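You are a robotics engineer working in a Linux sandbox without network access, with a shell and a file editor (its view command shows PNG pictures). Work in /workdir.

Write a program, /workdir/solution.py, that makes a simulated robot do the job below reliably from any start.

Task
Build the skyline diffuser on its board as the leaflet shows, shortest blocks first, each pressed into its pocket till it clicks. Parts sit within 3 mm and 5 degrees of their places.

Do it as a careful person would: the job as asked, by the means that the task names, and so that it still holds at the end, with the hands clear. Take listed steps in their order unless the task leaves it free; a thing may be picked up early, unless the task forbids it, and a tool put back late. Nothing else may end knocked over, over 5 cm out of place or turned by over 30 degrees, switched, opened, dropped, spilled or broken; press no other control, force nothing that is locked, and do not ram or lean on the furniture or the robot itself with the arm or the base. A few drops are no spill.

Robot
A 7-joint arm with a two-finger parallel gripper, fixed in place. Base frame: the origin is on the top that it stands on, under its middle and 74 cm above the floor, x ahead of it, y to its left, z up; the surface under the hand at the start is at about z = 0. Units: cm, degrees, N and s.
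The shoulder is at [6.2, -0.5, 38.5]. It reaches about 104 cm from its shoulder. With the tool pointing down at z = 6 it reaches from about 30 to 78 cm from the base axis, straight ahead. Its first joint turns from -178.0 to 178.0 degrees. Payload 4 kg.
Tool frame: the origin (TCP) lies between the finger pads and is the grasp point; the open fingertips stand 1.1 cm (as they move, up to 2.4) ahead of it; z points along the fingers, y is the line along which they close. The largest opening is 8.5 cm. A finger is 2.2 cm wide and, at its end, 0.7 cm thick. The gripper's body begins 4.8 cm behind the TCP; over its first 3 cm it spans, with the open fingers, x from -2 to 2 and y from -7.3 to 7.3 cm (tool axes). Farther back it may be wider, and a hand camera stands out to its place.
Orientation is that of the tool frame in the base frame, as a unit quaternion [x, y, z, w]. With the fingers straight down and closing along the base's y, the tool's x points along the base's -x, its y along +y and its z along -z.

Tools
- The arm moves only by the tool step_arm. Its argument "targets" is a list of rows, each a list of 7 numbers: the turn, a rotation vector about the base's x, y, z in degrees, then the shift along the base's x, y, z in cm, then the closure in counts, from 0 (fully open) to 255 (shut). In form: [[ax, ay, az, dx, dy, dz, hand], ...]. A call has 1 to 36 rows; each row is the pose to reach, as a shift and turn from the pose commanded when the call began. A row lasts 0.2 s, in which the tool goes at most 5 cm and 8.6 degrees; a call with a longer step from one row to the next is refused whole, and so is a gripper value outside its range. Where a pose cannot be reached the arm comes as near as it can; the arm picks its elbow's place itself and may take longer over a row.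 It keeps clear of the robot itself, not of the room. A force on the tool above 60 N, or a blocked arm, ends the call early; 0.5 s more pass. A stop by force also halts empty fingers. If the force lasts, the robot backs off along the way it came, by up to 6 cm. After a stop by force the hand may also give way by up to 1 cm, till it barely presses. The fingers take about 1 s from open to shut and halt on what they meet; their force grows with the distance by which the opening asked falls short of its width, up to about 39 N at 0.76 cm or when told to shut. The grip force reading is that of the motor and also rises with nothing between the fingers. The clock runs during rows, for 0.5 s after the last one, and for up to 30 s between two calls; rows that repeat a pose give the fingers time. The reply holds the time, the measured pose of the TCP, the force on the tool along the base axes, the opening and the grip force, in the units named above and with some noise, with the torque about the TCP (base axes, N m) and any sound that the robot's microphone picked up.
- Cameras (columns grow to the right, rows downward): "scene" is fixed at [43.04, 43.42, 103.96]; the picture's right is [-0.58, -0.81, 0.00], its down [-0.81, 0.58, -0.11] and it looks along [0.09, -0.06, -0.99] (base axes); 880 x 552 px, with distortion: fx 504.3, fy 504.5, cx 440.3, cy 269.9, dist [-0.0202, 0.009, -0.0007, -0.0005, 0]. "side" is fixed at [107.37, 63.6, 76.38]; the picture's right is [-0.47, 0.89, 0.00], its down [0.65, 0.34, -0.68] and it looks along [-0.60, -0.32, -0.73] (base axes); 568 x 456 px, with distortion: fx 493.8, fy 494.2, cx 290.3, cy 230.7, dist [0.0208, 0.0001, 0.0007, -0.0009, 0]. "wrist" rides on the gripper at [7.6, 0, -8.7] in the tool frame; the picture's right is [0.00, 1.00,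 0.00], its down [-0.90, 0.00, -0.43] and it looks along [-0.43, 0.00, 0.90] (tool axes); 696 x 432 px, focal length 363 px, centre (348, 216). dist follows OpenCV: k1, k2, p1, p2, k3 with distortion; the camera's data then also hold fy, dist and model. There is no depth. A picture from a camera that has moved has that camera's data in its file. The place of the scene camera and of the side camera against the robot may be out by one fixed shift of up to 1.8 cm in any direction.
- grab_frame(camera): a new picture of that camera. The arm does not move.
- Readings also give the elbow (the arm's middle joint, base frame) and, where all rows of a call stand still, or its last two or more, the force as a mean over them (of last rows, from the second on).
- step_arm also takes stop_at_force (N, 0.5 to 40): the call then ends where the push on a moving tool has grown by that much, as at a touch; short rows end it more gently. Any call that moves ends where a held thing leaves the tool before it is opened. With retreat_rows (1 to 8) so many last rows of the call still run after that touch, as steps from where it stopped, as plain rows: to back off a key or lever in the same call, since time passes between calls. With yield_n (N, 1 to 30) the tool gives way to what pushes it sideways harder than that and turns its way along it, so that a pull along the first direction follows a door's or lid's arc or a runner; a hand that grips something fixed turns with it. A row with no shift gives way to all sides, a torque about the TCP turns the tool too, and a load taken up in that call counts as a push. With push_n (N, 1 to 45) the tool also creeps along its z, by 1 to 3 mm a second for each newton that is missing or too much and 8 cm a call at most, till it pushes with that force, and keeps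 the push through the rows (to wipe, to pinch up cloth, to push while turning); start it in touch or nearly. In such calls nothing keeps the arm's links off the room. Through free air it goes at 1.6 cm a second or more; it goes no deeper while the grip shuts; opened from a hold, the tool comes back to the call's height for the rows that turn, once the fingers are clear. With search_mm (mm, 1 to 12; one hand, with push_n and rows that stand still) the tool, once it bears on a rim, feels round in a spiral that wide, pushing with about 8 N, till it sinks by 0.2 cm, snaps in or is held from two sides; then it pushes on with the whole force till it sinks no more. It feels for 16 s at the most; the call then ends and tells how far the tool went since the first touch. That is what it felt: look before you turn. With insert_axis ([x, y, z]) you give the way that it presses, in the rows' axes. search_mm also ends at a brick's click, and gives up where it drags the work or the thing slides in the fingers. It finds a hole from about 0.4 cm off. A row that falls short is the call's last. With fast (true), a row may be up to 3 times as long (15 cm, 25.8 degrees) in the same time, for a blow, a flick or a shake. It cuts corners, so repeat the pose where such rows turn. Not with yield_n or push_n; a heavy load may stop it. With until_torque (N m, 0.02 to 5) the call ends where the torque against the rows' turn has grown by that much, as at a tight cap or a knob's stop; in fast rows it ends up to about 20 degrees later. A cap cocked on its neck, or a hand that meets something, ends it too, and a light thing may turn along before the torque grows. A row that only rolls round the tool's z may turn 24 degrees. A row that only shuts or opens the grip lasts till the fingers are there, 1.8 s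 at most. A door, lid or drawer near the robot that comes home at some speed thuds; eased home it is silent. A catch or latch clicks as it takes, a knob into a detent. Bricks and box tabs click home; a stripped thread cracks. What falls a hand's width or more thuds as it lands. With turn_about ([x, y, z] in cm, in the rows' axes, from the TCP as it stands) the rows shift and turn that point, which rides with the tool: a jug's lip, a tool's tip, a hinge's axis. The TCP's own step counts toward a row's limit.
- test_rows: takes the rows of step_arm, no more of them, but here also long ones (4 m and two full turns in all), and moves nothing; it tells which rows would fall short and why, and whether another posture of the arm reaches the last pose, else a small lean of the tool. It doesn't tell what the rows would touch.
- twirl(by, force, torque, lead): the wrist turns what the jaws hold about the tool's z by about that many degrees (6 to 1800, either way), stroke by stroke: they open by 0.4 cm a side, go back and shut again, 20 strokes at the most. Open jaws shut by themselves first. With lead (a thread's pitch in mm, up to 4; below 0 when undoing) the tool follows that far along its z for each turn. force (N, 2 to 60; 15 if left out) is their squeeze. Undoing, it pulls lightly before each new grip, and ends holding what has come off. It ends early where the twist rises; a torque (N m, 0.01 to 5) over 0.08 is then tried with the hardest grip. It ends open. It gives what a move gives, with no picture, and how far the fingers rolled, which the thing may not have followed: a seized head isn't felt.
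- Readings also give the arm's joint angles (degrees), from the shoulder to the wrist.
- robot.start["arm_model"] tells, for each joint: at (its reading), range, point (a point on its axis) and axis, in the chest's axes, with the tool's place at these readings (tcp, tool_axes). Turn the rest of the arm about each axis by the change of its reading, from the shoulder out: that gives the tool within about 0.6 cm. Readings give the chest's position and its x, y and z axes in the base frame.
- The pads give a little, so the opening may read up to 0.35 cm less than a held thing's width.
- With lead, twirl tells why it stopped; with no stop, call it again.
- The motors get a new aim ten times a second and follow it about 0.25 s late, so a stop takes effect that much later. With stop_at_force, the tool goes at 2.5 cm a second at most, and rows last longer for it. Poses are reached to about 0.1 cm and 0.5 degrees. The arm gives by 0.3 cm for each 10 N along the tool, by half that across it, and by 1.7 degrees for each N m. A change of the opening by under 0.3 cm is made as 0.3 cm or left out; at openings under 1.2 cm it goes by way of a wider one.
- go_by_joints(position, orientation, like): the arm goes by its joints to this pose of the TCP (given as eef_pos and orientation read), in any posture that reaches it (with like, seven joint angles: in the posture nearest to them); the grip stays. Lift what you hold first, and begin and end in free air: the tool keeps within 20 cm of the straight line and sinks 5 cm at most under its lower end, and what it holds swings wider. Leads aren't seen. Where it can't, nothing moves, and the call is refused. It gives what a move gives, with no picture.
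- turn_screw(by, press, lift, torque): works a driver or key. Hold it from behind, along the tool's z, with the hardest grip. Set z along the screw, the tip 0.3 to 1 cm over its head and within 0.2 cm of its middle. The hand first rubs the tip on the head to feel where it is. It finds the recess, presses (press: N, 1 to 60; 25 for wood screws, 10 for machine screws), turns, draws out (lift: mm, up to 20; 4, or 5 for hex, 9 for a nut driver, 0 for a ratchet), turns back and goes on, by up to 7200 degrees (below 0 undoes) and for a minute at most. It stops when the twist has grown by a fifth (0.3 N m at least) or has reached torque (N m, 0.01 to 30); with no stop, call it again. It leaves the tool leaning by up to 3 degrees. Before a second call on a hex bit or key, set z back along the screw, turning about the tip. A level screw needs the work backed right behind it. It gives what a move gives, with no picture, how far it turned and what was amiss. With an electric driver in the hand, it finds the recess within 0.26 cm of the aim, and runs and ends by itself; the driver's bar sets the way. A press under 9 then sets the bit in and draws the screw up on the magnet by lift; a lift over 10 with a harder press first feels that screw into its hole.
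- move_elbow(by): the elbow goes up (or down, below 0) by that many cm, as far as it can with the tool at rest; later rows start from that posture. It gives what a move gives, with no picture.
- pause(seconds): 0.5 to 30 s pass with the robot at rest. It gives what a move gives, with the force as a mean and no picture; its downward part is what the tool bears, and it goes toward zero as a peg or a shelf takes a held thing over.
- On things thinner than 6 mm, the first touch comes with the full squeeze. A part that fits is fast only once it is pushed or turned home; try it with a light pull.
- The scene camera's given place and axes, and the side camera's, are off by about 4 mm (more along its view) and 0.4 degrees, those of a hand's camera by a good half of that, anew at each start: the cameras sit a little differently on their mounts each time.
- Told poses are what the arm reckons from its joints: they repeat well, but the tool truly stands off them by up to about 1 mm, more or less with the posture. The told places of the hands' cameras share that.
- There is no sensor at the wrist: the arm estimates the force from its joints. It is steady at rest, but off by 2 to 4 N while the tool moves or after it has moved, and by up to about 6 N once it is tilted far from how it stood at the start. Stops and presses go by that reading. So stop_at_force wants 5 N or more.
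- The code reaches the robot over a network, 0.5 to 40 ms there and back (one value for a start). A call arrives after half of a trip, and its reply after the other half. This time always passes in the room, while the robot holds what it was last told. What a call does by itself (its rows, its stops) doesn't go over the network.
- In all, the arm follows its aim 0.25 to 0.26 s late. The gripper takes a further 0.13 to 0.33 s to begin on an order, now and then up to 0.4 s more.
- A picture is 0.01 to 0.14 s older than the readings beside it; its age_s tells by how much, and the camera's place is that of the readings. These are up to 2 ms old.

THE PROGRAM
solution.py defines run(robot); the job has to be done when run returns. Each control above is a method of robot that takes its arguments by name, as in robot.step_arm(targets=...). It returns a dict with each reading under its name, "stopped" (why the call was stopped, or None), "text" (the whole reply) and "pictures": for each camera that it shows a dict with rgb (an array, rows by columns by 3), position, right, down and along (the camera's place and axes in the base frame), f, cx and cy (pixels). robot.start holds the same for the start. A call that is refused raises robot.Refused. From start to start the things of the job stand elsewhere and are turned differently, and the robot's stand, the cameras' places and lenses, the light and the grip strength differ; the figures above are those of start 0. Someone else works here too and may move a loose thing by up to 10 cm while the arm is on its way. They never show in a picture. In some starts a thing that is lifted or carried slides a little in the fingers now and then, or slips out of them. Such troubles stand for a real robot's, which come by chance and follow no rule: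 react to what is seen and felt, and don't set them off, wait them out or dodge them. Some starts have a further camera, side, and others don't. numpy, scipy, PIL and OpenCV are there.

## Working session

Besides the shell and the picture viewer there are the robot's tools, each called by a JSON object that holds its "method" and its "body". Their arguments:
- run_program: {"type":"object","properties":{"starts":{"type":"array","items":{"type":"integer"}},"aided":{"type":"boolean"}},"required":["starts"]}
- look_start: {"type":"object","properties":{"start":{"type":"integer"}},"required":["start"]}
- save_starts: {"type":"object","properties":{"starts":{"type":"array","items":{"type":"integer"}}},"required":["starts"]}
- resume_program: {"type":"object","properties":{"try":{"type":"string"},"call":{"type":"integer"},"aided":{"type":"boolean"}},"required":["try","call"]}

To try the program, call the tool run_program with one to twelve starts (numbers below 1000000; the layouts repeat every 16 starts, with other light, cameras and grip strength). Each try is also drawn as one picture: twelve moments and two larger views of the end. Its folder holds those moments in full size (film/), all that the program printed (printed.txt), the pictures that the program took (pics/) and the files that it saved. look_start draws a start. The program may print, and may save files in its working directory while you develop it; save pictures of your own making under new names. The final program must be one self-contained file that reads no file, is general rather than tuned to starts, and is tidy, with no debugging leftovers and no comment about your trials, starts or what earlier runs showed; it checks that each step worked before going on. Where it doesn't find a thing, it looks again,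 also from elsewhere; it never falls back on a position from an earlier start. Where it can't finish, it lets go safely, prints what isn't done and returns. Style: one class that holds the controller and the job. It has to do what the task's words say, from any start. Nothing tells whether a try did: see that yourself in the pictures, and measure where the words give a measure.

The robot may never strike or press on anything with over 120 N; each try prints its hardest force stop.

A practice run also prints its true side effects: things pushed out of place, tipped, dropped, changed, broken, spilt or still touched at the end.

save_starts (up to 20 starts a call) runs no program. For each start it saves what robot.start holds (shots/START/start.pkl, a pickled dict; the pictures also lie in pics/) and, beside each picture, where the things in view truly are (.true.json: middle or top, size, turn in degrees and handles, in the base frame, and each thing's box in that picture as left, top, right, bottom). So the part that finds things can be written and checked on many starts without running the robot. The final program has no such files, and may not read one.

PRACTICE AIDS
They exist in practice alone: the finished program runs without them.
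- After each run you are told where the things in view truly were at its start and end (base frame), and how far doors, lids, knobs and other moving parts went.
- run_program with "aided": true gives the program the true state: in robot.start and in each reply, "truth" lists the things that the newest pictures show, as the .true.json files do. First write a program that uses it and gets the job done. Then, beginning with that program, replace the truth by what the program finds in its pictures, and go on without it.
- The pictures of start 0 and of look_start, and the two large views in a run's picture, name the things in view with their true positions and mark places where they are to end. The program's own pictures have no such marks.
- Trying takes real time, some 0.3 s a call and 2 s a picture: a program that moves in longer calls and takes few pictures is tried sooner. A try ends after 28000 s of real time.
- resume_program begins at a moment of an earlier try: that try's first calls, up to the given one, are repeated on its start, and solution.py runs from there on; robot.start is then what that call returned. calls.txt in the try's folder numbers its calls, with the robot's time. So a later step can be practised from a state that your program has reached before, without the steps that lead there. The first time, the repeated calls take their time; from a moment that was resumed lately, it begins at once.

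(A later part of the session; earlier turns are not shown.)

```bash
cd /workdir && cat src/3_see.py src/4_survey.py
```

```text
    # ---------------------------------------------------------------- pictures

    @staticmethod
    def camera_pose(picture):
        pose = shift(*picture["position"])
        axes = np.array([picture["right"], picture["down"], picture["along"]]).T
        pose[:3, :3] = Rotation.from_matrix(axes).as_matrix()
        return pose

    def make_view(self, picture, on_hand):
        matrix = np.array([[picture["f"], 0, picture["cx"] - 0.5],
                           [0, picture.get("fy", picture["f"]), picture["cy"] - 0.5], [0, 0, 1]])
        image = np.array(picture["rgb"], np.float32)
        if "dist" in picture:
            image = cv2.undistort(image, matrix, np.array(picture["dist"], float))
        return Record(image=cv2.GaussianBlur(image, (0, 0), 0.6), focal=np.diag(matrix)[:2], centre=matrix[:2, 2],
                      told=self.camera_pose(picture), on_hand=on_hand, paints=None,
                      hand=[(self.tool @ pose, half) for pose, half in self.finger_boxes(self.reading["finger_gap"])])

    def look(self, camera="wrist"):
        return self.make_view(self.robot.grab_frame(camera=camera)["pictures"][camera], camera == "wrist")

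    def eye(self, view):
        return view.told @ self.mount if view.on_hand else view.told

    @staticmethod
    def project(view, seen):
        """Pixels of points given in the camera's frame."""
        return seen[..., :2] / np.maximum(seen[..., 2:], 0.3) * view.focal + view.centre

    def cover(self, view, boxes):
        """The pixels that these boxes take up."""
        mask = np.zeros(view.image.shape[:2], np.uint8)
        for solid in boxes:
            seen = carry(inv(self.eye(view)), corners(solid))
            if seen[:, 2].max() > 1:
                cv2.fillConvexPoly(mask, cv2.convexHull(np.round(self.project(view, seen)).astype(np.int32)), 1)
        return mask > 0

    def paints(self, view):
        """For each paint, from 0 to 1, how much each pixel looks like it. The board's wood is the yardstick."""
        if view.paints is None:
            raw = cv2.GaussianBlur(view.image, (0, 0), 0.8) + 2
            view.paints = {"label": ramp(np.log(raw[..., 2] / raw[..., 0]) + 0.35, 0.5),
                           "light": np.log(raw[..., 1])}
            if self.wood is not None and view.on_hand:
                r, g, b = np.log(raw / self.wood).transpose(2, 0, 1)
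                warm, cool, light = r - g, b - g, np.maximum(r, g)
                plain = ramp(0.33 - np.abs(warm), 0.12)
                found = {"yellow": ramp(-0.36 - cool, 0.2) * ramp(0.03 - warm - 0.2 * cool, 0.08),
                         "teal": ramp(-0.38 - warm, 0.2) * ramp(0.1 - warm * 0.5 - cool, 0.1),
                         "red": ramp(warm + 0.25 * cool - 0.36, 0.16),
                         "black": plain * ramp(b - r - 0.67 * light - 0.6, 0.25) * ramp(-0.2 - light, 0.3),
                         "paper": plain * ramp(cool - 0.1, 0.1) * ramp(light + 0.9, 0.3)}
                found["wood"] = np.clip(1 - sum(found.values()) - view.paints["label"], 0, 1)
                view.paints.update(found)
        return view.paints

    def votes(self, view, paint, known=()):
        """An image that is above 0 where the paint shows, below 0 where it doesn't, 0 where nothing can be told."""
        paints = self.paints(view)
        if paint == "light":
            vote = np.clip(8 * (paints[paint] - cv2.GaussianBlur(paints[paint], (0, 0), 5)), -1, 1)
        elif paint in HEIGHT:
            others = sum(paints[colour] for colour in HEIGHT if colour != paint)
            vote = 2 * paints[paint] - 1 + 0.9 * np.minimum(others, 1 - paints[paint])
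        else:
            vote = 2 * paints[paint] - 1
        vote[self.cover(view, grown(view.hand if view.on_hand else [], 0.1) + list(known))] = 0
        return vote.astype(np.float32)

    # ---------------------------------------------------------------- finding things by their paint

    def evidence(self, views, votes, patches, poses):
        """For each pose, the summed votes of the patches, and the most that they could have come to."""
        total, most = np.zeros((2, len(poses)))
        for paint in {part.paint for part in patches}:
            points, normals, weights = (np.concatenate([getattr(part, name) for part in patches if part.paint == paint])
                                        for name in ("points", "normals", "weights"))
            for view, vote in zip(views, votes):
                for first in range(0, len(poses), 2000):
                    some = slice(first, first + 2000)
                    relative = inv(self.eye(view)) @ poses[some]
                    seen = carry(relative, points)
                    eyes = inv(relative)[:, :3, 3]
                    facing = np.maximum(eyes @ normals.T - (points * normals).sum(1), 0) / norm(eyes, axis=1)[:, None]
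                    shown = sample(vote[paint], self.project(view, seen)) * facing
                    total[some] += shown @ weights
                    most[some] += np.abs(shown) @ np.abs(weights)
        return total, most

    def polish(self, views, votes, patches, pose, pivot, spread, rounds=7):
        """Improves a pose by ever smaller random trials about a pivot of its own."""
        for size in np.geomspace(1, 0.15, rounds):
            changes = self.random.normal(size=(40 * np.count_nonzero(spread), 6)) * spread * size
            changes[0] = 0
            middle = shift(*carry(pose, [pivot])[0])
            trials = middle @ twist(changes) @ inv(middle) @ pose
            total, most = self.evidence(views, votes, patches, trials)
            pose = trials[np.argmax(total)]
        return Record(pose=pose, total=total.max(), share=total.max() / max(most[np.argmax(total)], 1e-6))

    @staticmethod
    def block_patches(colour, pose=np.eye(4)):
        across, top = np.linspace(-1.55, 1.55, 5), HEIGHT[colour]
        levels = np.linspace(FOOT + 0.35, top - 0.35, int(top * 0.7) + 1)
        faces = [(np.eye(4), grid(across, across, [top]), 4 * HALF ** 2, (0, 0, 1)),
                 (np.eye(4), grid(across * 0.7, across * 0.7, [0]), -2 * FOOT_HALF ** 2, (0, 0, -1))]
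        faces += [(turn("z", 90 * side), grid([HALF], across, levels), 2 * HALF * (top - FOOT), (1, 0, 0))
                  for side in range(4)]
        return [patch(colour, carry(pose @ side, points), area, (pose @ side)[:3, :3] @ normal)
                for side, points, area, normal in faces]

    def spot_board(self, views):
        """The board's rough pose, from its label, a cool strip amid wood, and from its ribs and blocks."""
        middle, top = np.mean(LABEL_Y), [BOARD_TOP]
        along, across = np.linspace(-6.6, 6.6, 15), np.array([-1.0, 1.0])
        label = [patch("label", grid(along, middle + 0.5 * across, top), 2.0),
                 patch("label", grid(along, middle + 1.3 * across, top), -2.0),
                 patch("label", grid(7.7 * across, middle + 0.4 * across, top), -0.6)]
        patches = list(label)
        filled = {block.cell: block.colour for block in self.in_state("set", "seated")}
        ring = np.array([(1, 0, 0), (-1, 0, 0), (0, 1, 0), (0, -1, 0)])
        for cell, (x, y) in POCKETS.items():
            if cell in filled:
                top_face = self.block_patches(filled[cell], shift(x, y, POCKET_FLOOR))[0]
                patches.append(patch(filled[cell], top_face.points[::3], 0.2))
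            else:
                patches += [patch("light", (x, y, BOARD_TOP) + size * ring, weight)
                            for size, weight in ((2.0, 0.15), (1.35, -0.15))]
        votes = [{paint: self.votes(view, paint) for paint in {part.paint for part in patches}} for view in views]
        spots = grid(np.arange(-40, 100, 0.7), np.arange(-100, 100, 0.7), top)
        spots = spots[np.abs(norm(spots - self.shoulder, axis=1) - 62) < 28]
        around = 1.3 * np.r_[ring, grid(0.7 * across, 0.7 * across, [0])]
        thin = [patch("label", 0.3 * ring, 1.0), patch("label", around, -1.0)]
        order = np.argsort(-self.evidence(views, votes, thin, shift(*spots.T))[0])[:700]
        strips = (shift(*spots[order, :2].T, 0)[:, None] @ turn("z", np.arange(0, 180, 5))).reshape(-1, 4, 4)
        scores, trials = self.evidence(views, votes, label, strips @ shift(0, -middle, 0))[0], []
        for _ in range(3):
            strip = strips[np.argmax(scores)]
            scores[norm(strips[:, :3, 3] - strip[:3, 3], axis=1) < 6] = -np.inf
            trials += [self.polish(views, votes, patches, strip @ turn("z", flip) @ shift(0, -middle, 0),
                                   (0, middle, 0), np.array([0.6, 0.6, 0, 0, 0, 3])) for flip in (0, 180)]
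        return max(trials, key=lambda trial: trial.total)

    def spot_sheet(self, views):
        """The leaflet's pose: its margin is paper, and the table beside its lower part is not."""
        face = turn("x", SHEET_LEAN)
        along, up = np.linspace(-SHEET_HALF + 0.5, SHEET_HALF - 0.5, 30), np.linspace(1, 13, 8)
        beside = np.linspace(0, 6, 5)
        patches = [patch("paper", carry(face, grid(along, [0.3, 0.9], [0])), 3.0),
                   patch("paper", carry(face, grid(along[[0, -1]], up, [0])), 2.0),
                   patch("paper", carry(face, grid([-19.5, -9.5, 4.0, 6.2, 19.0], up, [0])), 2.0),
                   patch("paper", grid(along, [-0.4, -1.5], [0]), -3.0),
                   patch("paper", carry(face, grid([-SHEET_HALF - 0.6, SHEET_HALF + 0.6], beside, [0])), -2.0)]
        votes = [{"paper": self.votes(view, "paper")} for view in views]
        around = grid(np.arange(0, 360, 4), np.arange(-24, 25, 3), np.arange(10, 40, 1.5))
        poses = self.board.pose @ turn("z", around[:, 0]) @ shift(around[:, 1], around[:, 2], 0)
        pose = poses[np.argmax(self.evidence(views, votes, patches, poses)[0])]
        return self.polish(views, votes, patches, pose, (0, 0, 0), np.array([1.5, 1.5, 0, 0, 0, 3]), 9)

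    def read_map(self, views):
        """The colour of each pocket on the leaflet's map from above; empty if it can't be read."""
        slots = [colour for colour in HEIGHT for _ in range(COUNT[colour])]
        marks = np.array([grid([x - 1, x + 1], [y - 1, y + 1], [0]) for x, y in POCKETS.values()]) * MAP_SCALE
        best, colours = 0, {}
        for x, y in MAP_MIDDLE + grid(np.linspace(-1.2, 1.2, 7), np.linspace(-0.8, 0.8, 5)):
            points = carry(self.sheet.pose @ turn("x", SHEET_LEAN) @ shift(x, y, 0), marks)
            shown, looks = np.zeros((len(POCKETS), len(slots))), np.zeros((len(POCKETS), 1))
            for view in views:
                pixels = self.project(view, carry(inv(self.eye(view)), points))
                free = self.in_sight(view, points.reshape(-1, 3), self.solids()).reshape(points.shape[:2])
                shown += np.array([(sample(self.paints(view)[colour], pixels) * free).sum(1) for colour in slots]).T
                looks += free.sum(1, keepdims=True)
            shown /= np.maximum(looks, 1)
            cells, picks = linear_sum_assignment(-shown)
            if shown[cells, picks].sum() > best and np.sum(shown[cells, picks] < 0.5) <= 1:
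                best, colours = shown[cells, picks].sum(), {cell: slots[pick] for cell, pick in zip(POCKETS, picks)}
        return colours

    def resting_poses(self, colour):
        """Ways for a block to rest with its body's middle over the origin, in groups: upright, upside down, lying."""
        top = HEIGHT[colour]
        lying = shift(-(top + FOOT) / 2, 0, HALF) @ turn("y", 90)
        square = turn("z", np.arange(0, 90, 15))
        return [square, square @ shift(0, 0, top) @ turn("y", 180), turn("z", np.arange(0, 360, 15)) @ lying]

    def candidates(self, colour, views, votes, anywhere):
        """Poses to try for a block, at the spots that show its paint in most views; their groups; and their odds."""
        spots = grid(np.arange(-50, 51), np.arange(-40, 41), np.arange(2, 18, 1.5) if anywhere else [HALF])
        odds = 1 - 0.7 * ramp(np.max(np.abs(spots[:, :2]) - (36, 30), axis=1), 10)
        spots = carry(self.board.pose, spots)
        wide = [{colour: cv2.dilate(vote[colour], np.ones((7, 7)))} for vote in votes]
        total, most = self.evidence(views, wide, [patch(colour, np.zeros((1, 3)), 1.0)], shift(*spots.T))
        good = np.nonzero(total > np.maximum(0.45 * most, 0.4))[0]
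        good = good[distance_to(spots[good], self.room_boxes() + self.solids()).min(1) > 1]
        good = good[np.argsort(-(total * odds)[good])[:250 if anywhere else 500]]
        if anywhere:
            turns = np.c_[np.zeros((150, 3)), Rotation.random(150, self.random).as_rotvec(degrees=True)]
            groups = np.split(twist(turns) @ shift(0, 0, -(HEIGHT[colour] + FOOT) / 2), 3)
        else:
            spots[:, 2], groups = 0, self.resting_poses(colour)
        kinds = np.concatenate([np.full(len(group), kind) for kind, group in enumerate(groups)])
        poses = (shift(*spots[good].T)[:, None] @ np.concatenate(groups)).reshape(-1, 4, 4)
        return poses, np.tile(kinds, len(good)), np.repeat(odds[good], len(kinds))

    def find_blocks(self, colour, views, anywhere=False):
        """Adds the blocks of a colour that the model lacks: at rest on the table or, failing that, in any pose."""
        top, patches = HEIGHT[colour], self.block_patches(colour)
        pivot = (0, 0, (top + FOOT) / 2)
        spread = np.array([0.6, 0.6, 0.6, 12, 12, 12] if anywhere else [0.5, 0.5, 0, 0, 0, 7])

        def unexplained():
            known = [self.block_boxes(colour, block.pose)[0] for block in self.blocks if block.colour == colour]
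            return [{colour: self.votes(view, colour, grown(known, 0.1))} for view in views]

        votes = unexplained()
        poses, kinds, odds = self.candidates(colour, views, votes, anywhere)
        scores = self.evidence(views, votes, patches, poses)[0]
        middles = carry(poses, [pivot])[:, 0]
        for _ in range(self.missing(colour) + 10):
            if not self.missing(colour) or not len(poses) or np.max(scores * odds) < 3:
                return
            near = norm(middles[:, :2] - middles[np.argmax(scores * odds), :2], axis=1) < 2 + top / 3
            picks = [np.argmax(scores * odds * near * (kinds == kind)) for kind in set(kinds[near & (scores * odds > 3)])]
            trials = [self.polish(views, votes, patches, poses[pick], pivot, spread, 12 if anywhere else 7)
                      for pick in picks]
            block = self.confirm(colour, trials, views, ANY_WAY if anywhere else ON_TABLE)
            if block:
                self.blocks.append(block)
                votes = unexplained()
                stale = (scores > 3) & (norm(middles - block.pose[:3, 3], axis=1) < 25)
                scores[stale] = self.evidence(views, votes, patches, poses[stale])[0]
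            else:
                for pick in picks:
                    odds[(kinds == kinds[pick]) & (norm(middles - middles[pick], axis=1) < 3)] = 0

    def confirm(self, colour, trials, views, slack):
< truncated lines 239-250 >
...ontrast * (1.1 if fit.pose[2, 2] > 0.9 else 1)
                if fit.support > 0.6 and fit.seen > 25 and score > best and clearance(fit.pose[None], body, obstacles) > 0:
                    best, found = score, block
        return found

    def missing(self, colour):
        return COUNT[colour] - sum(block.colour == colour for block in self.blocks)

    # ---------------------------------------------------------------- fitting things by their edges

    def solids(self, *without):
        """The boxes that can hide an edge."""
        return ([self.board_box(POCKET_LIP - 0.1)] + self.boxes_of(["loose"], without, 0.15)
                + self.boxes_of(["held", "set", "seated"], without, -0.03))

    def in_sight(self, view, points, solids):
        eye = self.eye(view)
        seen = carry(inv(eye), points)
        pixels = self.project(view, seen)
        free = (seen[:, 2] > 2) & (pixels > 4).all(1) & (pixels < np.array(view.image.shape[1::-1]) - 5).all(1)
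        free[free] = ~hidden(eye[:3, 3], points[free], solids + view.hand)
        return free

    def match_edges(self, view, edges, pose, solids, reach):
        """Looks across each visible edge point, as far as reach, for the edge in the picture."""
        counts = [len(edge.points) for edge in edges]
        along, middle, faces, paint = (np.repeat([getattr(edge, name) for edge in edges], counts, axis=0)
                                       for name in ("along", "middle", "faces", "paint"))
        points, part = np.concatenate([edge.points for edge in edges]), np.repeat(1 / np.array(counts), counts)
        relative = inv(self.eye(view)) @ pose
        sight = inv(relative)[:3, 3] - points
        widths = view.focal[0] * np.einsum("nfi,ni->nf", faces, sight / np.sum(sight ** 2, axis=1, keepdims=True))
        crease = widths.min(1) > 1
        keep = np.where(crease, widths.min(1), widths.max(1)) > 2.5
        keep[keep] = self.in_sight(view, carry(pose, points[keep]), solids)
        within = self.project(view, carry(relative, points + 0.1 * (middle - points)))[None]
        for colour in set(HEIGHT) & set(self.paints(view)):
            keep &= (sample(self.paints(view)[colour], within)[0] < 0.6) | ~np.isin(paint, list(set(HEIGHT) - {colour}))
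        if not keep.any():
            return None
        points, crease, paint = points[keep], crease[keep], paint[keep]
        seen = carry(relative, points)
        pixels = self.project(view, seen)
        tangent = self.project(view, carry(relative, points + 0.05 * along[keep])) - pixels
        tangent /= np.maximum(norm(tangent, axis=1, keepdims=True), 1e-9)
        normal = tangent[:, ::-1] * (1, -1)
        inward = self.project(view, carry(relative, points + 0.05 * (middle[keep] - points))) - pixels
        normal[(normal * inward).sum(1) > 0] *= -1
        scale = view.focal[0] / seen[:, 2]
        stride = np.maximum(reach * scale, 3.5) / 10
        line = pixels[:, None] + (stride[:, None] * np.arange(-11, 12))[..., None] * normal[:, None]
        out, side = (np.maximum(stride, 1)[:, None] * normal)[:, None], 1.2 * tangent[:, None]
        inner, outer = (sum(sample(view.image, line + sign * out + k * side) for k in (-1, 0, 1)) / 3 for sign in (-1, 1))
        step = np.where((paint == "pocket")[:, None], np.maximum((outer - inner).sum(2), 0) / np.sqrt(3),
                        norm(outer - inner, axis=2))
        score = step / (norm(inner + outer, axis=2).mean(1, keepdims=True) / 2 + 25)
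        for name in set(paint) & set(self.paints(view)):
            rows = paint == name
            inside, outside = (sample(self.paints(view)[name], line[rows] + sign * 2.5 * out[rows]) for sign in (-1, 1))
            beyond = 1.0 if name == "wood" else np.where(crease[rows, None], 0.1 + 0.9 * outside, 1 - 0.5 * outside)
            score[rows] *= (0.1 + 0.9 * inside) * beyond
        score[:, 1:-1] *= (step[:, 1:-1] >= step[:, :-2]) & (step[:, 1:-1] >= step[:, 2:])
        best = 1 + np.argmax(score[:, 1:-1] * np.exp(-(np.arange(-10, 11) / 11) ** 2), axis=1)
        every = np.arange(len(points))
        before, peak, after = (step[every, best + k] for k in (-1, 0, 1))
        fraction = np.clip(0.5 * (after - before) / np.maximum(2 * peak - before - after, 1e-6), -0.5, 0.5)
        target = pixels + (stride * (best - 11 + fraction))[:, None] * normal
        return Record(view=view, points=points, target=target, normal=normal, scale=scale, score=score[every, best],
                      weight=ramp(score[every, best] - 0.06, 0.08), paint=paint, part=part[keep] * np.where(paint == "wood", 0.1, 1))

    def fit(self, edges, pose, frame, slack, views, solids, reaches, calibrate=False):
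        """Moves a pose, about a frame and within its slack, till the edges lie on those in the pictures.

        solids(pose) gives what may hide them. With calibrate, the camera's mount is fitted too.
        """
        start, mount, change = pose, self.mount, np.zeros(12)
        prior = np.diag(1 / np.r_[slack, ON_MOUNT if calibrate else np.full(6, 1e-5)] ** 2)
        result = Record(pose=pose, support=0.0, seen=0, contrast=0.0, spread=slack)
        for reach in reaches:
            matches = [match for view in views if (match := self.match_edges(view, edges, pose, solids(pose), reach))]
            if not matches:
                break
            weight, scale, score, part = (np.concatenate([getattr(match, name) for match in matches])
                                          for name in ("weight", "scale", "score", "part"))
            for softness in (0.6, 0.4, 0.3, 0.25):
                errors, slopes = map(np.concatenate, zip(*(self.edge_errors(match, pose, frame) for match in matches)))
                trust = weight / (1 + (errors / np.maximum(softness * reach * scale, 0.8)) ** 2) ** 2
                normal = slopes.T @ (slopes * trust[:, None]) + prior
                change += np.linalg.solve(normal, slopes.T @ (errors * trust) - prior @ change)
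                pose = frame @ twist(change[:6]) @ inv(frame) @ start
                if calibrate:
                    self.mount = mount @ twist(change[6:])
            close = np.abs(errors) < np.maximum(0.12 * scale, 1.3)
            result = Record(pose=pose, support=np.average(close * weight, weights=part), seen=len(errors), matches=matches,
                            contrast=np.sum(close * np.minimum(score, 0.2) - 0.06), errors=errors,
                            spread=np.sqrt(np.diag(inv(normal)))[:6])
        return result

    def edge_errors(self, match, pose, frame):
        """How far each edge point is from its match, in pixels, and how pose and mount change that."""
        eye = self.eye(match.view)
        seen = carry(inv(eye) @ pose, match.points)
        errors = ((match.target - self.project(match.view, seen)) * match.normal).sum(1)
        pull = np.c_[match.normal, -(match.normal * seen[:, :2]).sum(1) / seen[:, 2]] * match.view.focal[0] / seen[:, 2:]
        to_frame = inv(frame) @ eye
        framed = pull @ to_frame[:3, :3].T
        degree = np.radians(1)
        return errors, np.c_[framed, degree * np.cross(carry(to_frame, seen), framed), -pull, -degree * np.cross(seen, pull)]

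    def fit_block(self, block, views, slack, reaches=(0.8, 0.4, 0.2), frame=None):
        body, foot = self.block_boxes(block.colour, np.eye(4))
        others = self.solids(block)
        return self.fit(edges_of(body, block.colour) + edges_of(foot, "wood"), block.pose,
                        shift(*(block.pose @ body[0])[:3, 3]) if frame is None else frame, slack, views,
                        lambda pose: others + grown(self.block_boxes(block.colour, pose), -0.03), reaches)

    def fit_board(self, views, slack=ON_TABLE, reaches=(0.8, 0.4, 0.2), calibrate=False):
        """Fits the rim, the label, the empty pockets and the blocks that are seated."""
        top, frame = (BOARD_TOP, BOARD_TOP), np.eye(4)
        edges = edges_of(box(frame, (-BOARD_X, BOARD_X), (-BOARD_Y, BOARD_Y), top), "wood", 0.6)
        edges += edges_of(box(frame, LABEL_X, LABEL_Y, top), "label")
        filled = {block.cell: block.colour for block in self.in_state("set", "seated")}
        for cell, (x, y) in POCKETS.items():
            if cell in filled:
                edges += edges_of(self.block_boxes(filled[cell], shift(x, y, POCKET_FLOOR))[0], filled[cell], 0.5)
            else:
                span = (-POCKET_HALF, POCKET_HALF)
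                edges += edges_of(box(shift(x, y, POCKET_LIP), span, span, (0, 0)), "pocket", 0.6)
        start = self.board.pose

        def solids(pose):
            self.set_board(pose)
            return self.solids()

        fit = self.fit(edges, start, start, slack, views, solids, reaches, calibrate)
        self.set_board(start)
        return fit

    # ---------------------------------------------------------------- looking round

    def look_at(self, target, distance=46.0, lean=20.0, spin=0.0):
        """Takes a wrist picture of a point, from the free pose nearest to the lean and spin asked; [] if there is none."""
        options = grid(np.arange(-20, 56, 5), spin + np.array([0, -30, 30]), [0, 8])
        axes = (turn("z", self.bearing(np.asarray(target))) @ turn("y", -options[:, 0])
                @ turn("z", 180 + options[:, 1]) @ DOWN)
        aim = self.lens @ turn("x", 7) @ shift(0, 0, distance + options[:, 2])
        poses = shift(*(target - (axes @ aim)[:, :3, 3]).T) @ axes
        joints, fits = self.inverse(poses)
        fits &= clearance(poses, self.hand_boxes(FULL_GAP), self.obstacles(), 2.5) > 2
        fits &= poses[:, 2, 3] > (19 if self.sheet or distance < 35 else 31)
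        costs = np.abs(options[:, 0] - lean) + np.abs(options[:, 1] - spin) + 2 * options[:, 2]
        for pick in [i for i in np.argsort(costs) if fits[i]][:3]:
            try:
                self.travel(poses[pick], joints[pick])
                return [self.look()]
            except (RuntimeError, self.robot.Refused) as reason:
                print(f"A view is out of reach: {reason}")
        return []

    def overview(self, places, **how):
        """Pictures of places on the table, given in the board's frame."""
        return [view for x, y in places for view in self.look_at(carry(self.board.pose, [(x, y, 0)])[0], **how)]

    def leave_start(self):
        """Lifts the hand and swings it toward the work before the wrist turns, since a wall may be near."""
        self.rise(max(40 - self.tool[2, 3], 2))
        goal = self.joints
        swing = self.bearing(self.board.pose[:3, 3]) - self.bearing(self.tool[:3, 3])
        goal[0] += (swing + 180) % 360 - 180
        self.go_by_joints(self.joints, goal)

    def find_board(self):
        """Finds the board, and on it calibrates the wrist camera's mount and colours. Returns the pictures."""
        scene = self.make_view(self.robot.start["pictures"]["scene"], False)
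        self.board = Record(pose=self.spot_board([scene]).pose)
        self.leave_start()
        for spin in (0, 60, -60):
            views = self.overview([(21, -3), (-21, -3), (0, -3)], spin=spin)
            spotted = self.spot_board(views)
            self.board.pose, self.mount = spotted.pose, np.eye(4)
            fit = self.fit_board(views, calibrate=True)
            if fit.support > 0.6:
                self.set_board(fit.pose)
                for side in (-120, 0, 120):
                    views += self.look_at(self.board.pose[:3, 3] + (0, 0, BOARD_TOP), 29, 0, side)
                fit = self.fit_board(views, reaches=(0.8, 0.5, 0.3, 0.2, 0.15), calibrate=True)
            if fit.support > 0.7 and len(views) >= 4:
                self.set_board(fit.pose)
                self.measure_wood(views)
                return views
            fixed = [self.look(name) for name in self.robot.start["pictures"] if name != "wrist"]
            self.board.pose = max((self.spot_board([view]) for view in fixed), key=lambda found: found.total).pose
        raise RuntimeError("the board was not found")

    def measure_wood(self, views):
        rim = carry(self.board.pose, grid([-8.7, 8.7], np.linspace(-9, 9, 12), [BOARD_TOP]))
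        shades = [sample(view.image, self.project(view, carry(inv(self.eye(view)), rim))[None])[0][
                      self.in_sight(view, rim, [])] for view in views]
        self.wood = np.median(np.concatenate(shades), axis=0) + 2
        for view in views:
            view.paints = None

    def read_leaflet(self, views):
        for spin in (0, 60, -60, None):
            spotted = self.spot_sheet(views)
            target = carry(self.board.pose, [(0, 16, 0)])[0]
            if spotted.share > 0.5:
                self.sheet = Record(pose=spotted.pose)
                self.colours = self.read_map(views)
                target = carry(self.sheet.pose @ turn("x", SHEET_LEAN), [(*MAP_MIDDLE, 0)])[0]
            if self.colours:
                return
            if spin is not None:
                views += self.look_at(target, 40, spin=spin)
        raise RuntimeError("the leaflet could not be read")

    def take_stock(self, views):
        """Finds all loose blocks, looking from further places for as long as some are missing."""
        more = iter([([(17, -14), (-17, -14)], 50), ([(17, 8), (-17, 8)], -50), ([(36, -3), (-36, -3)], 0),
                     ([(0, -4)], 110), ([(0, -4)], -110)])
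        for attempt in itertools.count():
            self.blocks = self.in_state("held", "set", "seated")
            for anywhere in (False, True) if attempt else (False,):
                for colour in reversed(HEIGHT):
                    if self.missing(colour):
                        self.find_blocks(colour, views, anywhere)
            places, spin = next(more, (None, None))
            if not places or not any(map(self.missing, HEIGHT)):
                break
            views += self.overview(places, spin=spin)
        self.table_points += [block.pose[:2, 3] for block in self.in_state("loose")]

    def survey(self):
        """Finds the board and the loose blocks anew, after something was not as the model had it."""
        views, self.doubtful = self.doubtful, []
        if not self.held:
            self.set_gap(FULL_GAP)
        for spin in (0, 70, -70):
            views += self.overview([(0, -8)] if spin else [(21, -3), (-21, -3), (0, -3)], spin=spin)
            before = self.board.pose
            fits = [self.fit_board(views)]
            self.set_board(self.spot_board(views).pose)
            fits.append(self.fit_board(views))
            best = max(fits, key=lambda fit: fit.support * fit.seen)
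            self.set_board(best.pose if best.support > 0.5 else before)
            if best.support > 0.5:
                break
        else:
            raise RuntimeError("the board was not found again")
        spotted = self.spot_sheet(views)
        if spotted.share > 0.5:
            self.sheet.pose = spotted.pose
        self.take_stock(views)
```

```bash
cd /workdir && cat src/5_plan.py src/6_job.py
```

```text
    # ---------------------------------------------------------------- planning

    def grips(self, colour):
        """Tool poses in a block's frame, which lean about the line on which the fingers close, and their costs."""
        top = HEIGHT[colour]
        deepest = top - FOOT - 0.3
        depths = np.unique(np.minimum([1.7, 2.1, 3.1, (3.1 + deepest) / 2, deepest], deepest))
        lean, depth = grid(np.arange(-180, 180, 7.5), depths).T
        level = top - depth + 1.1 * np.abs(np.sin(np.radians(lean))) + np.maximum(np.cos(np.radians(lean)), 0)
        poses = shift(0, 0, level) @ turn("y", lean) @ DOWN @ shift(0, 0, 1 - self.fingertip(GRIP_GAP))
        free = clearance(poses, self.hand_boxes(NARROW_GAP), self.block_boxes(colour, np.eye(4))) > 0.3
        return poses[free], np.interp(depth, [1.7, 2.1, 3.1, 10], [1.0, 0.2, 0, 1.0])[free]

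    def rate(self, tools, *without, gap=NARROW_GAP):
        """What it costs to have the hand at each of these poses; inf where it can't go down to them."""
        flat, costs = tools.reshape(-1, 4, 4), np.full(tools.shape[:-2], np.inf)
        some = np.nonzero((flat[:, 2, 0] > -0.55) & (np.abs(flat[:, 2, 1]) < 0.6) & (flat[:, 2, 2] < 0.05))[0]
        joints, fits = self.inverse(flat[some])
        above, fits_above = self.inverse(shift(0, 0, 13) @ flat[some], joints)
        fits &= fits_above & (np.abs(above - joints).max(1) < 60)
        fits[fits] = clearance(flat[some[fits]], self.hand_boxes(gap), self.obstacles(*without), 0.2) > 0.1
        some, joints, above = some[fits], joints[fits], above[fits]
        poses = flat[some]
        room = clearance(poses, self.hand_boxes(WIDE_GAP), self.room_boxes() + self.loose_boxes(*without))
        margin = np.minimum(np.minimum(joints, above) - JOINT_LOW, JOINT_HIGH - np.maximum(joints, above)).min(1)
        straight_wrist = (np.minimum(np.abs(joints), np.abs(above))[:, 5] < 12) | (joints[:, 5] * above[:, 5] < 0)
        tilt = np.degrees(np.arccos(np.clip(-poses[:, 2, 2], -1, 1)))
        costs.flat[some] = ((tilt / 40) ** 2 + 2 * np.maximum(-poses[:, 2, 0], 0) + 4 * np.abs(poses[:, 2, 1])
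                            + 1.2 * (1 - room) + np.maximum(1 - margin / 12, 0) + straight_wrist
                            + np.abs(joints[:, [4, 6]]).sum(1) / 500)
        for failed in self.failed_poses:
            costs += 2.0 * (np.abs(tools - failed) / (0.3, 0.3, 0.3, 2.0) < 1).all((-1, -2))
        return costs

    def table_poses(self, block):
        """Upright and lying poses for a block, at the roomiest spots amid those where things stood on the table."""
        hull = cv2.convexHull(np.array(self.table_points, np.float32))
        spots = carry(self.board.pose, grid(np.arange(-36, 37, 2), np.arange(-30, 31, 2), [HALF]))
        spots = spots[[cv2.pointPolygonTest(hull, tuple(spot[:2]), True) > 0.5 for spot in spots]]
        room = distance_to(spots, self.room_boxes() + self.loose_boxes(block) + [self.board_box()]).min(1)
        scores = np.minimum(room, 9) - 0.1 * np.abs(norm(spots[:, :2] - self.shoulder[:2], axis=1) - 52)
        chosen = []
        for _ in range(8):
            chosen.append(spots[np.argmax(scores)])
            scores[norm(spots - chosen[-1], axis=1) < 6] = -np.inf
        upright, _, lying = self.resting_poses(block.colour)
        poses = (shift(*np.array(chosen).T[:2], 0)[:, None] @ np.r_[upright[::2], lying[::2]]).reshape(-1, 4, 4)
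        others = self.room_boxes() + self.loose_boxes(block) + [self.board_box()]
        return poses[clearance(poses, self.block_boxes(block.colour, np.eye(4)), others, 2.5) > 2]

    def free_cells(self, colour):
        filled = [block.cell for block in self.in_state("set", "seated")]
        return [cell for cell in self.colours if self.colours[cell] == colour and cell not in filled]

    def rate_seats(self, block, grips):
        """Costs of pressing a block in, by free pocket, quarter turn and grip."""
        seats = np.array([self.seat(cell) for cell in self.free_cells(block.colour)])
        tools = seats[:, None, None] @ QUARTERS[:, None] @ grips
        off_board = norm((tools @ self.lens - self.board.pose)[..., :2, 3], axis=-1)
        return np.where(tools[..., 2, 2] < -0.55, self.rate(tools, block) + 0.04 * off_board, np.inf)

    def rate_put_downs(self, block, grips):
        """Poses on the table, and by pose, quarter turn and grip the costs of going on from there with a new grip."""
        poses = self.table_poses(block)
        second, costs = self.grips(block.colour)
        costs = costs + self.rate_seats(block, second).min((0, 1))
        second, costs = second[np.isfinite(costs)], costs[np.isfinite(costs)]
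        onward = (self.rate(poses[:, None, None] @ QUARTERS[:, None] @ second, block) + costs).min((1, 2), initial=np.inf)
        poses, onward = poses[np.isfinite(onward)], onward[np.isfinite(onward)]
        if block.colour != self.colour_in_turn():
            onward += 8 * ramp(16 - self.distance_to_work(poses[:, :3, 3]), 12)
        return poses, self.rate(poses[:, None, None] @ QUARTERS[:, None] @ grips, block) + onward[:, None, None] + REGRIP

    def distance_to_work(self, points):
        work = [block for block in self.in_state("loose") if block.colour == self.colour_in_turn()]
        return np.min([norm(points - block.pose[:3, 3], axis=1) for block in work], axis=0, initial=100)

    def rate_picks(self, block, *without):
        """A block's grips, and what it costs to take it by each and get it into its pocket."""
        grips, costs = self.grips(block.colour)
        picks = self.rate(block.pose @ QUARTERS[:, None] @ grips, block, *without) + costs
        some = np.isfinite(picks).any(0)
        grips, picks = grips[some], picks[:, some]
        onward = np.full(len(grips), np.inf)
        if block.colour == self.colour_in_turn():
            onward = self.rate_seats(block, grips).min((0, 1))
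        if len(grips) and np.min(picks + onward) > picks.min() + REGRIP + 1.5:
            onward = np.minimum(onward, self.rate_put_downs(block, grips)[1].min((0, 1), initial=np.inf))
        return (QUARTERS[:, None] @ grips).reshape(-1, 4, 4), (picks + onward).ravel()

    def choose_pick(self, blocks):
        """The cheapest of these blocks to take and its grip, or None."""
        best, choice = np.inf, None
        for block in blocks:
            grips, costs = self.rate_picks(block)
            if len(costs) and costs.min() + block.moves < best:
                best, choice = costs.min() + block.moves, (block, grips[np.argmin(costs)])
        return choice

    def blocks_in_way(self, block):
        """The fewest loose blocks that would have to go for the hand to get at this one."""
        others = [other for other in self.in_state("loose") if other is not block]
        grips, costs = self.rate_picks(block, *others)
        tools, costs = block.pose @ grips[np.isfinite(costs)], costs[np.isfinite(costs)]
        if not len(tools) or not others:
            return []
        hits = np.array([clearance(tools, self.hand_boxes(WIDE_GAP), self.block_boxes(other.colour, other.pose)) < 0.5
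                         for other in others])
        best = np.argmin(costs + np.array([4 + 4 * other.moves for other in others]) @ hits)
        return [other for other, hit in zip(others, hits[:, best]) if hit]

    def opening_for(self, tool, block):
        """How wide the fingers can open there."""
        room = [clearance(tool[None], self.finger_boxes(gap), self.obstacles(block))[0] for gap in (NARROW_GAP, WIDE_GAP)]
        return WIDE_GAP if room[1] > min(room[0] - 0.05, 0.3) else NARROW_GAP

    # ---------------------------------------------------------------- taking a block

    def shows(self, block, view):
        """False if a block's paint is missing from where it ought to show in the picture."""
        faces = [face for face in self.block_patches(block.colour, block.pose)
                 if face.weights[0] > 0 and (self.eye(view)[:3, 3] - face.points[0]) @ face.normals[0] > 3]
        points = np.concatenate([face.points for face in faces] + [np.zeros((0, 3))])
        points = points[self.in_sight(view, points, self.solids(block))]
        if len(points) < 20:
            return True
        pixels = self.project(view, carry(inv(self.eye(view)), points))
        return sample(self.paints(view)[block.colour], pixels[None]).mean() > 0.55

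    def check_loose(self, block, views):
        """Refits the block to be taken, and makes sure that neither it nor a neighbour has been moved."""
        fit = self.fit_block(block, views, block.slack)
        near = [other for other in self.in_state("loose") if norm(other.pose[:2, 3] - block.pose[:2, 3]) < 20]
        if fit.support < 0.6 or fit.seen < 20 or not all(self.shows(other, views[-1]) for other in near):
            self.doubtful = views[-1:]
            raise RuntimeError(f"the {block.colour} block or a neighbour is not where it was")
        block.pose = fit.pose

    def clear_of(self, block, tool):
        """The tool's pose drawn up along its pads till the fingertips are above the block."""
        up = np.array([0, 0, 1]) - tool[2, 1] * tool[:3, 1]
        top = max(corners(part)[:, 2].max() for part in self.block_boxes(block.colour, block.pose))
        tips = min(corners((tool @ pose, half))[:, 2].min() for pose, half in self.finger_boxes(WIDE_GAP))
        return shift(*up / up[2] * (top + 1.5 - tips)) @ tool

    def take(self, block, grip):
        self.attempted = block.pose @ grip
        gap = self.opening_for(block.pose @ grip, block)
        self.set_gap(gap)
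        self.travel(self.clear_of(block, block.pose @ grip), self.inverse((block.pose @ grip)[None])[0][0])
        views = [self.look()]
        self.check_loose(block, views)
        self.reach(self.clear_of(block, block.pose @ grip))
        self.check_loose(block, views + [self.look()])
        self.settle(self.clear_of(block, block.pose @ grip))
        self.reach(block.pose @ grip)
        self.settle(block.pose @ grip)
        self.set_gap(0)
        if abs(self.reading["finger_gap"] - GRIP_GAP) > 0.35:
            self.set_gap(max(gap, self.reading["finger_gap"] + 0.6))
            raise RuntimeError(f"the fingers did not get hold of the {block.colour} block")
        self.held, self.grip, block.state = block, grip, "held"
        self.rise(3)

    # ---------------------------------------------------------------- placing a block

    def check_held(self, view):
        """Measures how the block sits in the fingers, as it may have slid or turned about the pads."""
        block, pads = self.held, self.tool @ shift(0, 0, 1)
        expected = block.pose
        steady, fit = (self.fit_block(block, [view], slack, frame=pads) for slack in (ACROSS_PADS, IN_HAND))
        if fit.support < 0.7:
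            changes = grid(np.arange(-2, 2.1, 0.5), [0], np.arange(-2, 4.1, 0.5), [0], np.arange(-45, 46, 5), [0])
            poses = pads @ twist(changes) @ inv(pads) @ expected
            scores = self.evidence([view], [{block.colour: self.votes(view, block.colour)}],
                                   self.block_patches(block.colour), poses)[0]
            for pick in np.argsort(-scores)[:60:4]:
                block.pose = poses[pick]
                fit = max(fit, self.fit_block(block, [view], IN_HAND, frame=pads), key=lambda trial: trial.contrast)
        turned = norm(fit.pose[:3, 2] - expected[:3, 2]) * (HEIGHT[block.colour] - FOOT)
        if turned < 0.14 and steady.support > fit.support - 0.12:
            fit = steady
        if fit.support > 0.5:
            self.grip = inv(fit.pose) @ self.tool
        block.pose = self.tool @ inv(self.grip)

    def check_board(self, view):
        fit = self.fit_board([view])
        if fit.support < 0.55:
            raise RuntimeError("the board is not where it was")
        self.set_board(fit.pose)

    def choose_place(self):
        """Where the held block goes next: its pose and its pocket, or None for a place on the table."""
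        block, best = self.held, (np.inf, None, None)
        if block.colour == self.colour_in_turn():
            costs = self.rate_seats(block, self.grip[None])[..., 0]
            cell, quarter = np.unravel_index(np.argmin(costs), costs.shape)
            best = costs.min(), QUARTERS[quarter], self.free_cells(block.colour)[cell]
        if best[0] > REGRIP + 1.5:
            poses, costs = self.rate_put_downs(block, self.grip[None])
            if np.min(costs, initial=np.inf) < best[0]:
                spot, quarter, _ = np.unravel_index(np.argmin(costs), costs.shape)
                best = costs.min(), poses[spot] @ QUARTERS[quarter], None
        if not np.isfinite(best[0]):
            poses = (self.table_poses(block)[:, None] @ QUARTERS).reshape(-1, 4, 4)
            best = 0, poses[np.argmin(self.rate(poses @ self.grip, block))], None
        return best[1:]

    def place(self):
        pose, cell = self.choose_place()
        goal = (self.seat(cell) @ pose if cell else pose) @ self.grip
        self.attempted = goal
        self.travel(goal, self.inverse(goal[None])[0][0])
        view = self.look()
        self.check_held(view)
        if cell:
            self.check_board(view)
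        if not np.isfinite(self.rate(((self.seat(cell) @ pose if cell else pose) @ self.grip)[None], self.held)[0]):
            self.failed_poses.append(goal)
            if sum(np.allclose(goal, failed, atol=1) for failed in self.failed_poses) < 3:
                return
        if cell:
            self.insert(cell, pose)
        else:
            self.put_down(pose, view)

    def let_go(self, state):
        block, self.held = self.held, None
        block.state = state
        self.set_gap(self.opening_for(self.tool, block))
        self.move(self.clear_of(block, self.tool))

    def put_down(self, pose, view):
        if not all(self.shows(other, view) for other in self.in_state("loose")):
            self.survey()
        self.reach(shift(0, 0, 1.5) @ pose @ self.grip)
        self.move(shift(0, 0, -0.4) @ pose @ self.grip, guard=6)
        block = self.held
        if block.pose[2, 3] > pose[2, 3] + 0.7:
            raise RuntimeError(f"the {block.colour} block met something above the table")
        self.let_go("loose")
        block.pose, block.slack, block.moves = pose, ON_TABLE, block.moves + 1

    def insert(self, cell, quarter):
        """Lines the held block up over its pocket, lowers it between its neighbours and presses till it clicks."""
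        block = self.held
        tops = [HEIGHT[other.colour] for other in self.in_state("set", "seated")
                if np.abs(np.subtract(other.cell, cell)).max() == 1]
        above = shift(0, 0, max(tops, default=FOOT) + 0.8)
        self.reach(above @ self.seat(cell) @ quarter @ self.grip)
        view = self.look()
        self.check_held(view)
        self.check_board(view)
        self.settle(above @ self.seat(cell) @ quarter @ self.grip)
        self.heard = ""
        for search in (True, True, False):
            self.move(shift(0, 0, POCKET_FLOOR - 0.2 - block.pose[2, 3]) @ self.tool, guard=7)
            if block.pose[2, 3] < BOARD_TOP - 0.1:
                break
            if not search:
                raise RuntimeError(f"the {block.colour} block did not go into its pocket")
            self.step(np.zeros((5, 6)), push_n=14, search_mm=3, insert_axis=[0, 0, -1])
        for force in (30, 34, 38):
            if "snap" not in self.heard:
                self.press(force)
        block.cell = cell
        self.let_go("set")
        block.pose = self.seat(cell)
        self.note_sounds(block)

    def note_sounds(self, block):
        """A click means that the block is home; a pop that some block has come loose."""
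        if "snap" in self.heard:
            block.state = "seated"
        if "pop" in self.heard:
            for other in self.in_state("seated"):
                other.state = "set"
        self.heard = ""

    def press_home(self, block):
        """Presses a block that stands in its pocket with the shut fingertips."""
        spin, lean = grid(np.arange(0, 360, 15), [0, 10, 20, 30]).T
        touches = (shift(0, 0, HEIGHT[block.colour] + 1.1 * np.sin(np.radians(lean))) @ turn("z", spin)
                   @ turn("y", lean) @ DOWN @ shift(0, 0, -self.fingertip(0)))
        costs = self.rate(block.pose @ touches, block, gap=0)
        if not np.isfinite(costs.min()):
            print(f"The {block.colour} block in pocket {block.cell} can't be reached to press it again.")
            block.state = "seated"
            return
        touch = touches[np.argmin(costs)]
        self.attempted = block.pose @ touch
        self.set_gap(FULL_GAP)
        self.travel(shift(0, 0, 4) @ block.pose @ touch, self.inverse((block.pose @ touch)[None])[0][0])
        view = self.look()
        self.check_board(view)
        if self.shows(block, view):
            self.set_gap(0)
            self.reach(shift(0, 0, 2.5) @ block.pose @ touch)
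            self.move(shift(0, 0, -0.4) @ block.pose @ touch, guard=7)
            for _ in range(3):
                if "snap" not in self.heard and (self.tool @ inv(touch))[2, 3] < BOARD_TOP:
                    self.press(45)
            if abs((self.tool @ inv(touch))[2, 3] - POCKET_FLOOR) < 0.4:
                block.state = "seated"
            self.rise(3)
            self.note_sounds(block)
            if block.state == "seated":
                return
        block.state = "loose"
        raise RuntimeError(f"the {block.colour} block does not sit in its pocket")

    # ---------------------------------------------------------------- the job

    def colour_in_turn(self):
        """The shortest kind that still has a free pocket."""
        return next((colour for colour in HEIGHT if self.free_cells(colour)), None)

    def advance(self):
        """Takes the next step of the job."""
        if self.held:
            return self.place()
        if self.in_state("set"):
            return self.press_home(min(self.in_state("set"), key=lambda block: HEIGHT[block.colour]))
        blocks = [block for block in self.in_state("loose") if block.colour == self.colour_in_turn()]
        if not blocks:
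            raise RuntimeError(f"no {self.colour_in_turn()} block is to be seen")
        choice = self.choose_pick(blocks)
        choice = choice or self.choose_pick([other for block in blocks for other in self.blocks_in_way(block)])
        if not choice:
            raise RuntimeError(f"the hand can't get at the {self.colour_in_turn()} block")
        self.take(*choice)

    def recover(self):
        if self.attempted is not None:
            self.failed_poses.append(self.attempted)
        self.attempted = None
        self.rise(6)
        self.survey()

    def build(self):
        views = self.find_board()
        self.read_leaflet(views)
        self.take_stock(views)
        mishaps, unsure = 0, False
        while len(self.in_state("seated")) < len(POCKETS) and mishaps < 10:
            try:
                if unsure:
                    self.recover()
                unsure = False
                self.advance()
            except (RuntimeError, self.robot.Refused) as reason:
                print(f"Looking again: {reason}.")
                mishaps, unsure = mishaps + 1, True
        self.rise(15)


def run(robot):
    DiffuserBuilder(robot).build()
```

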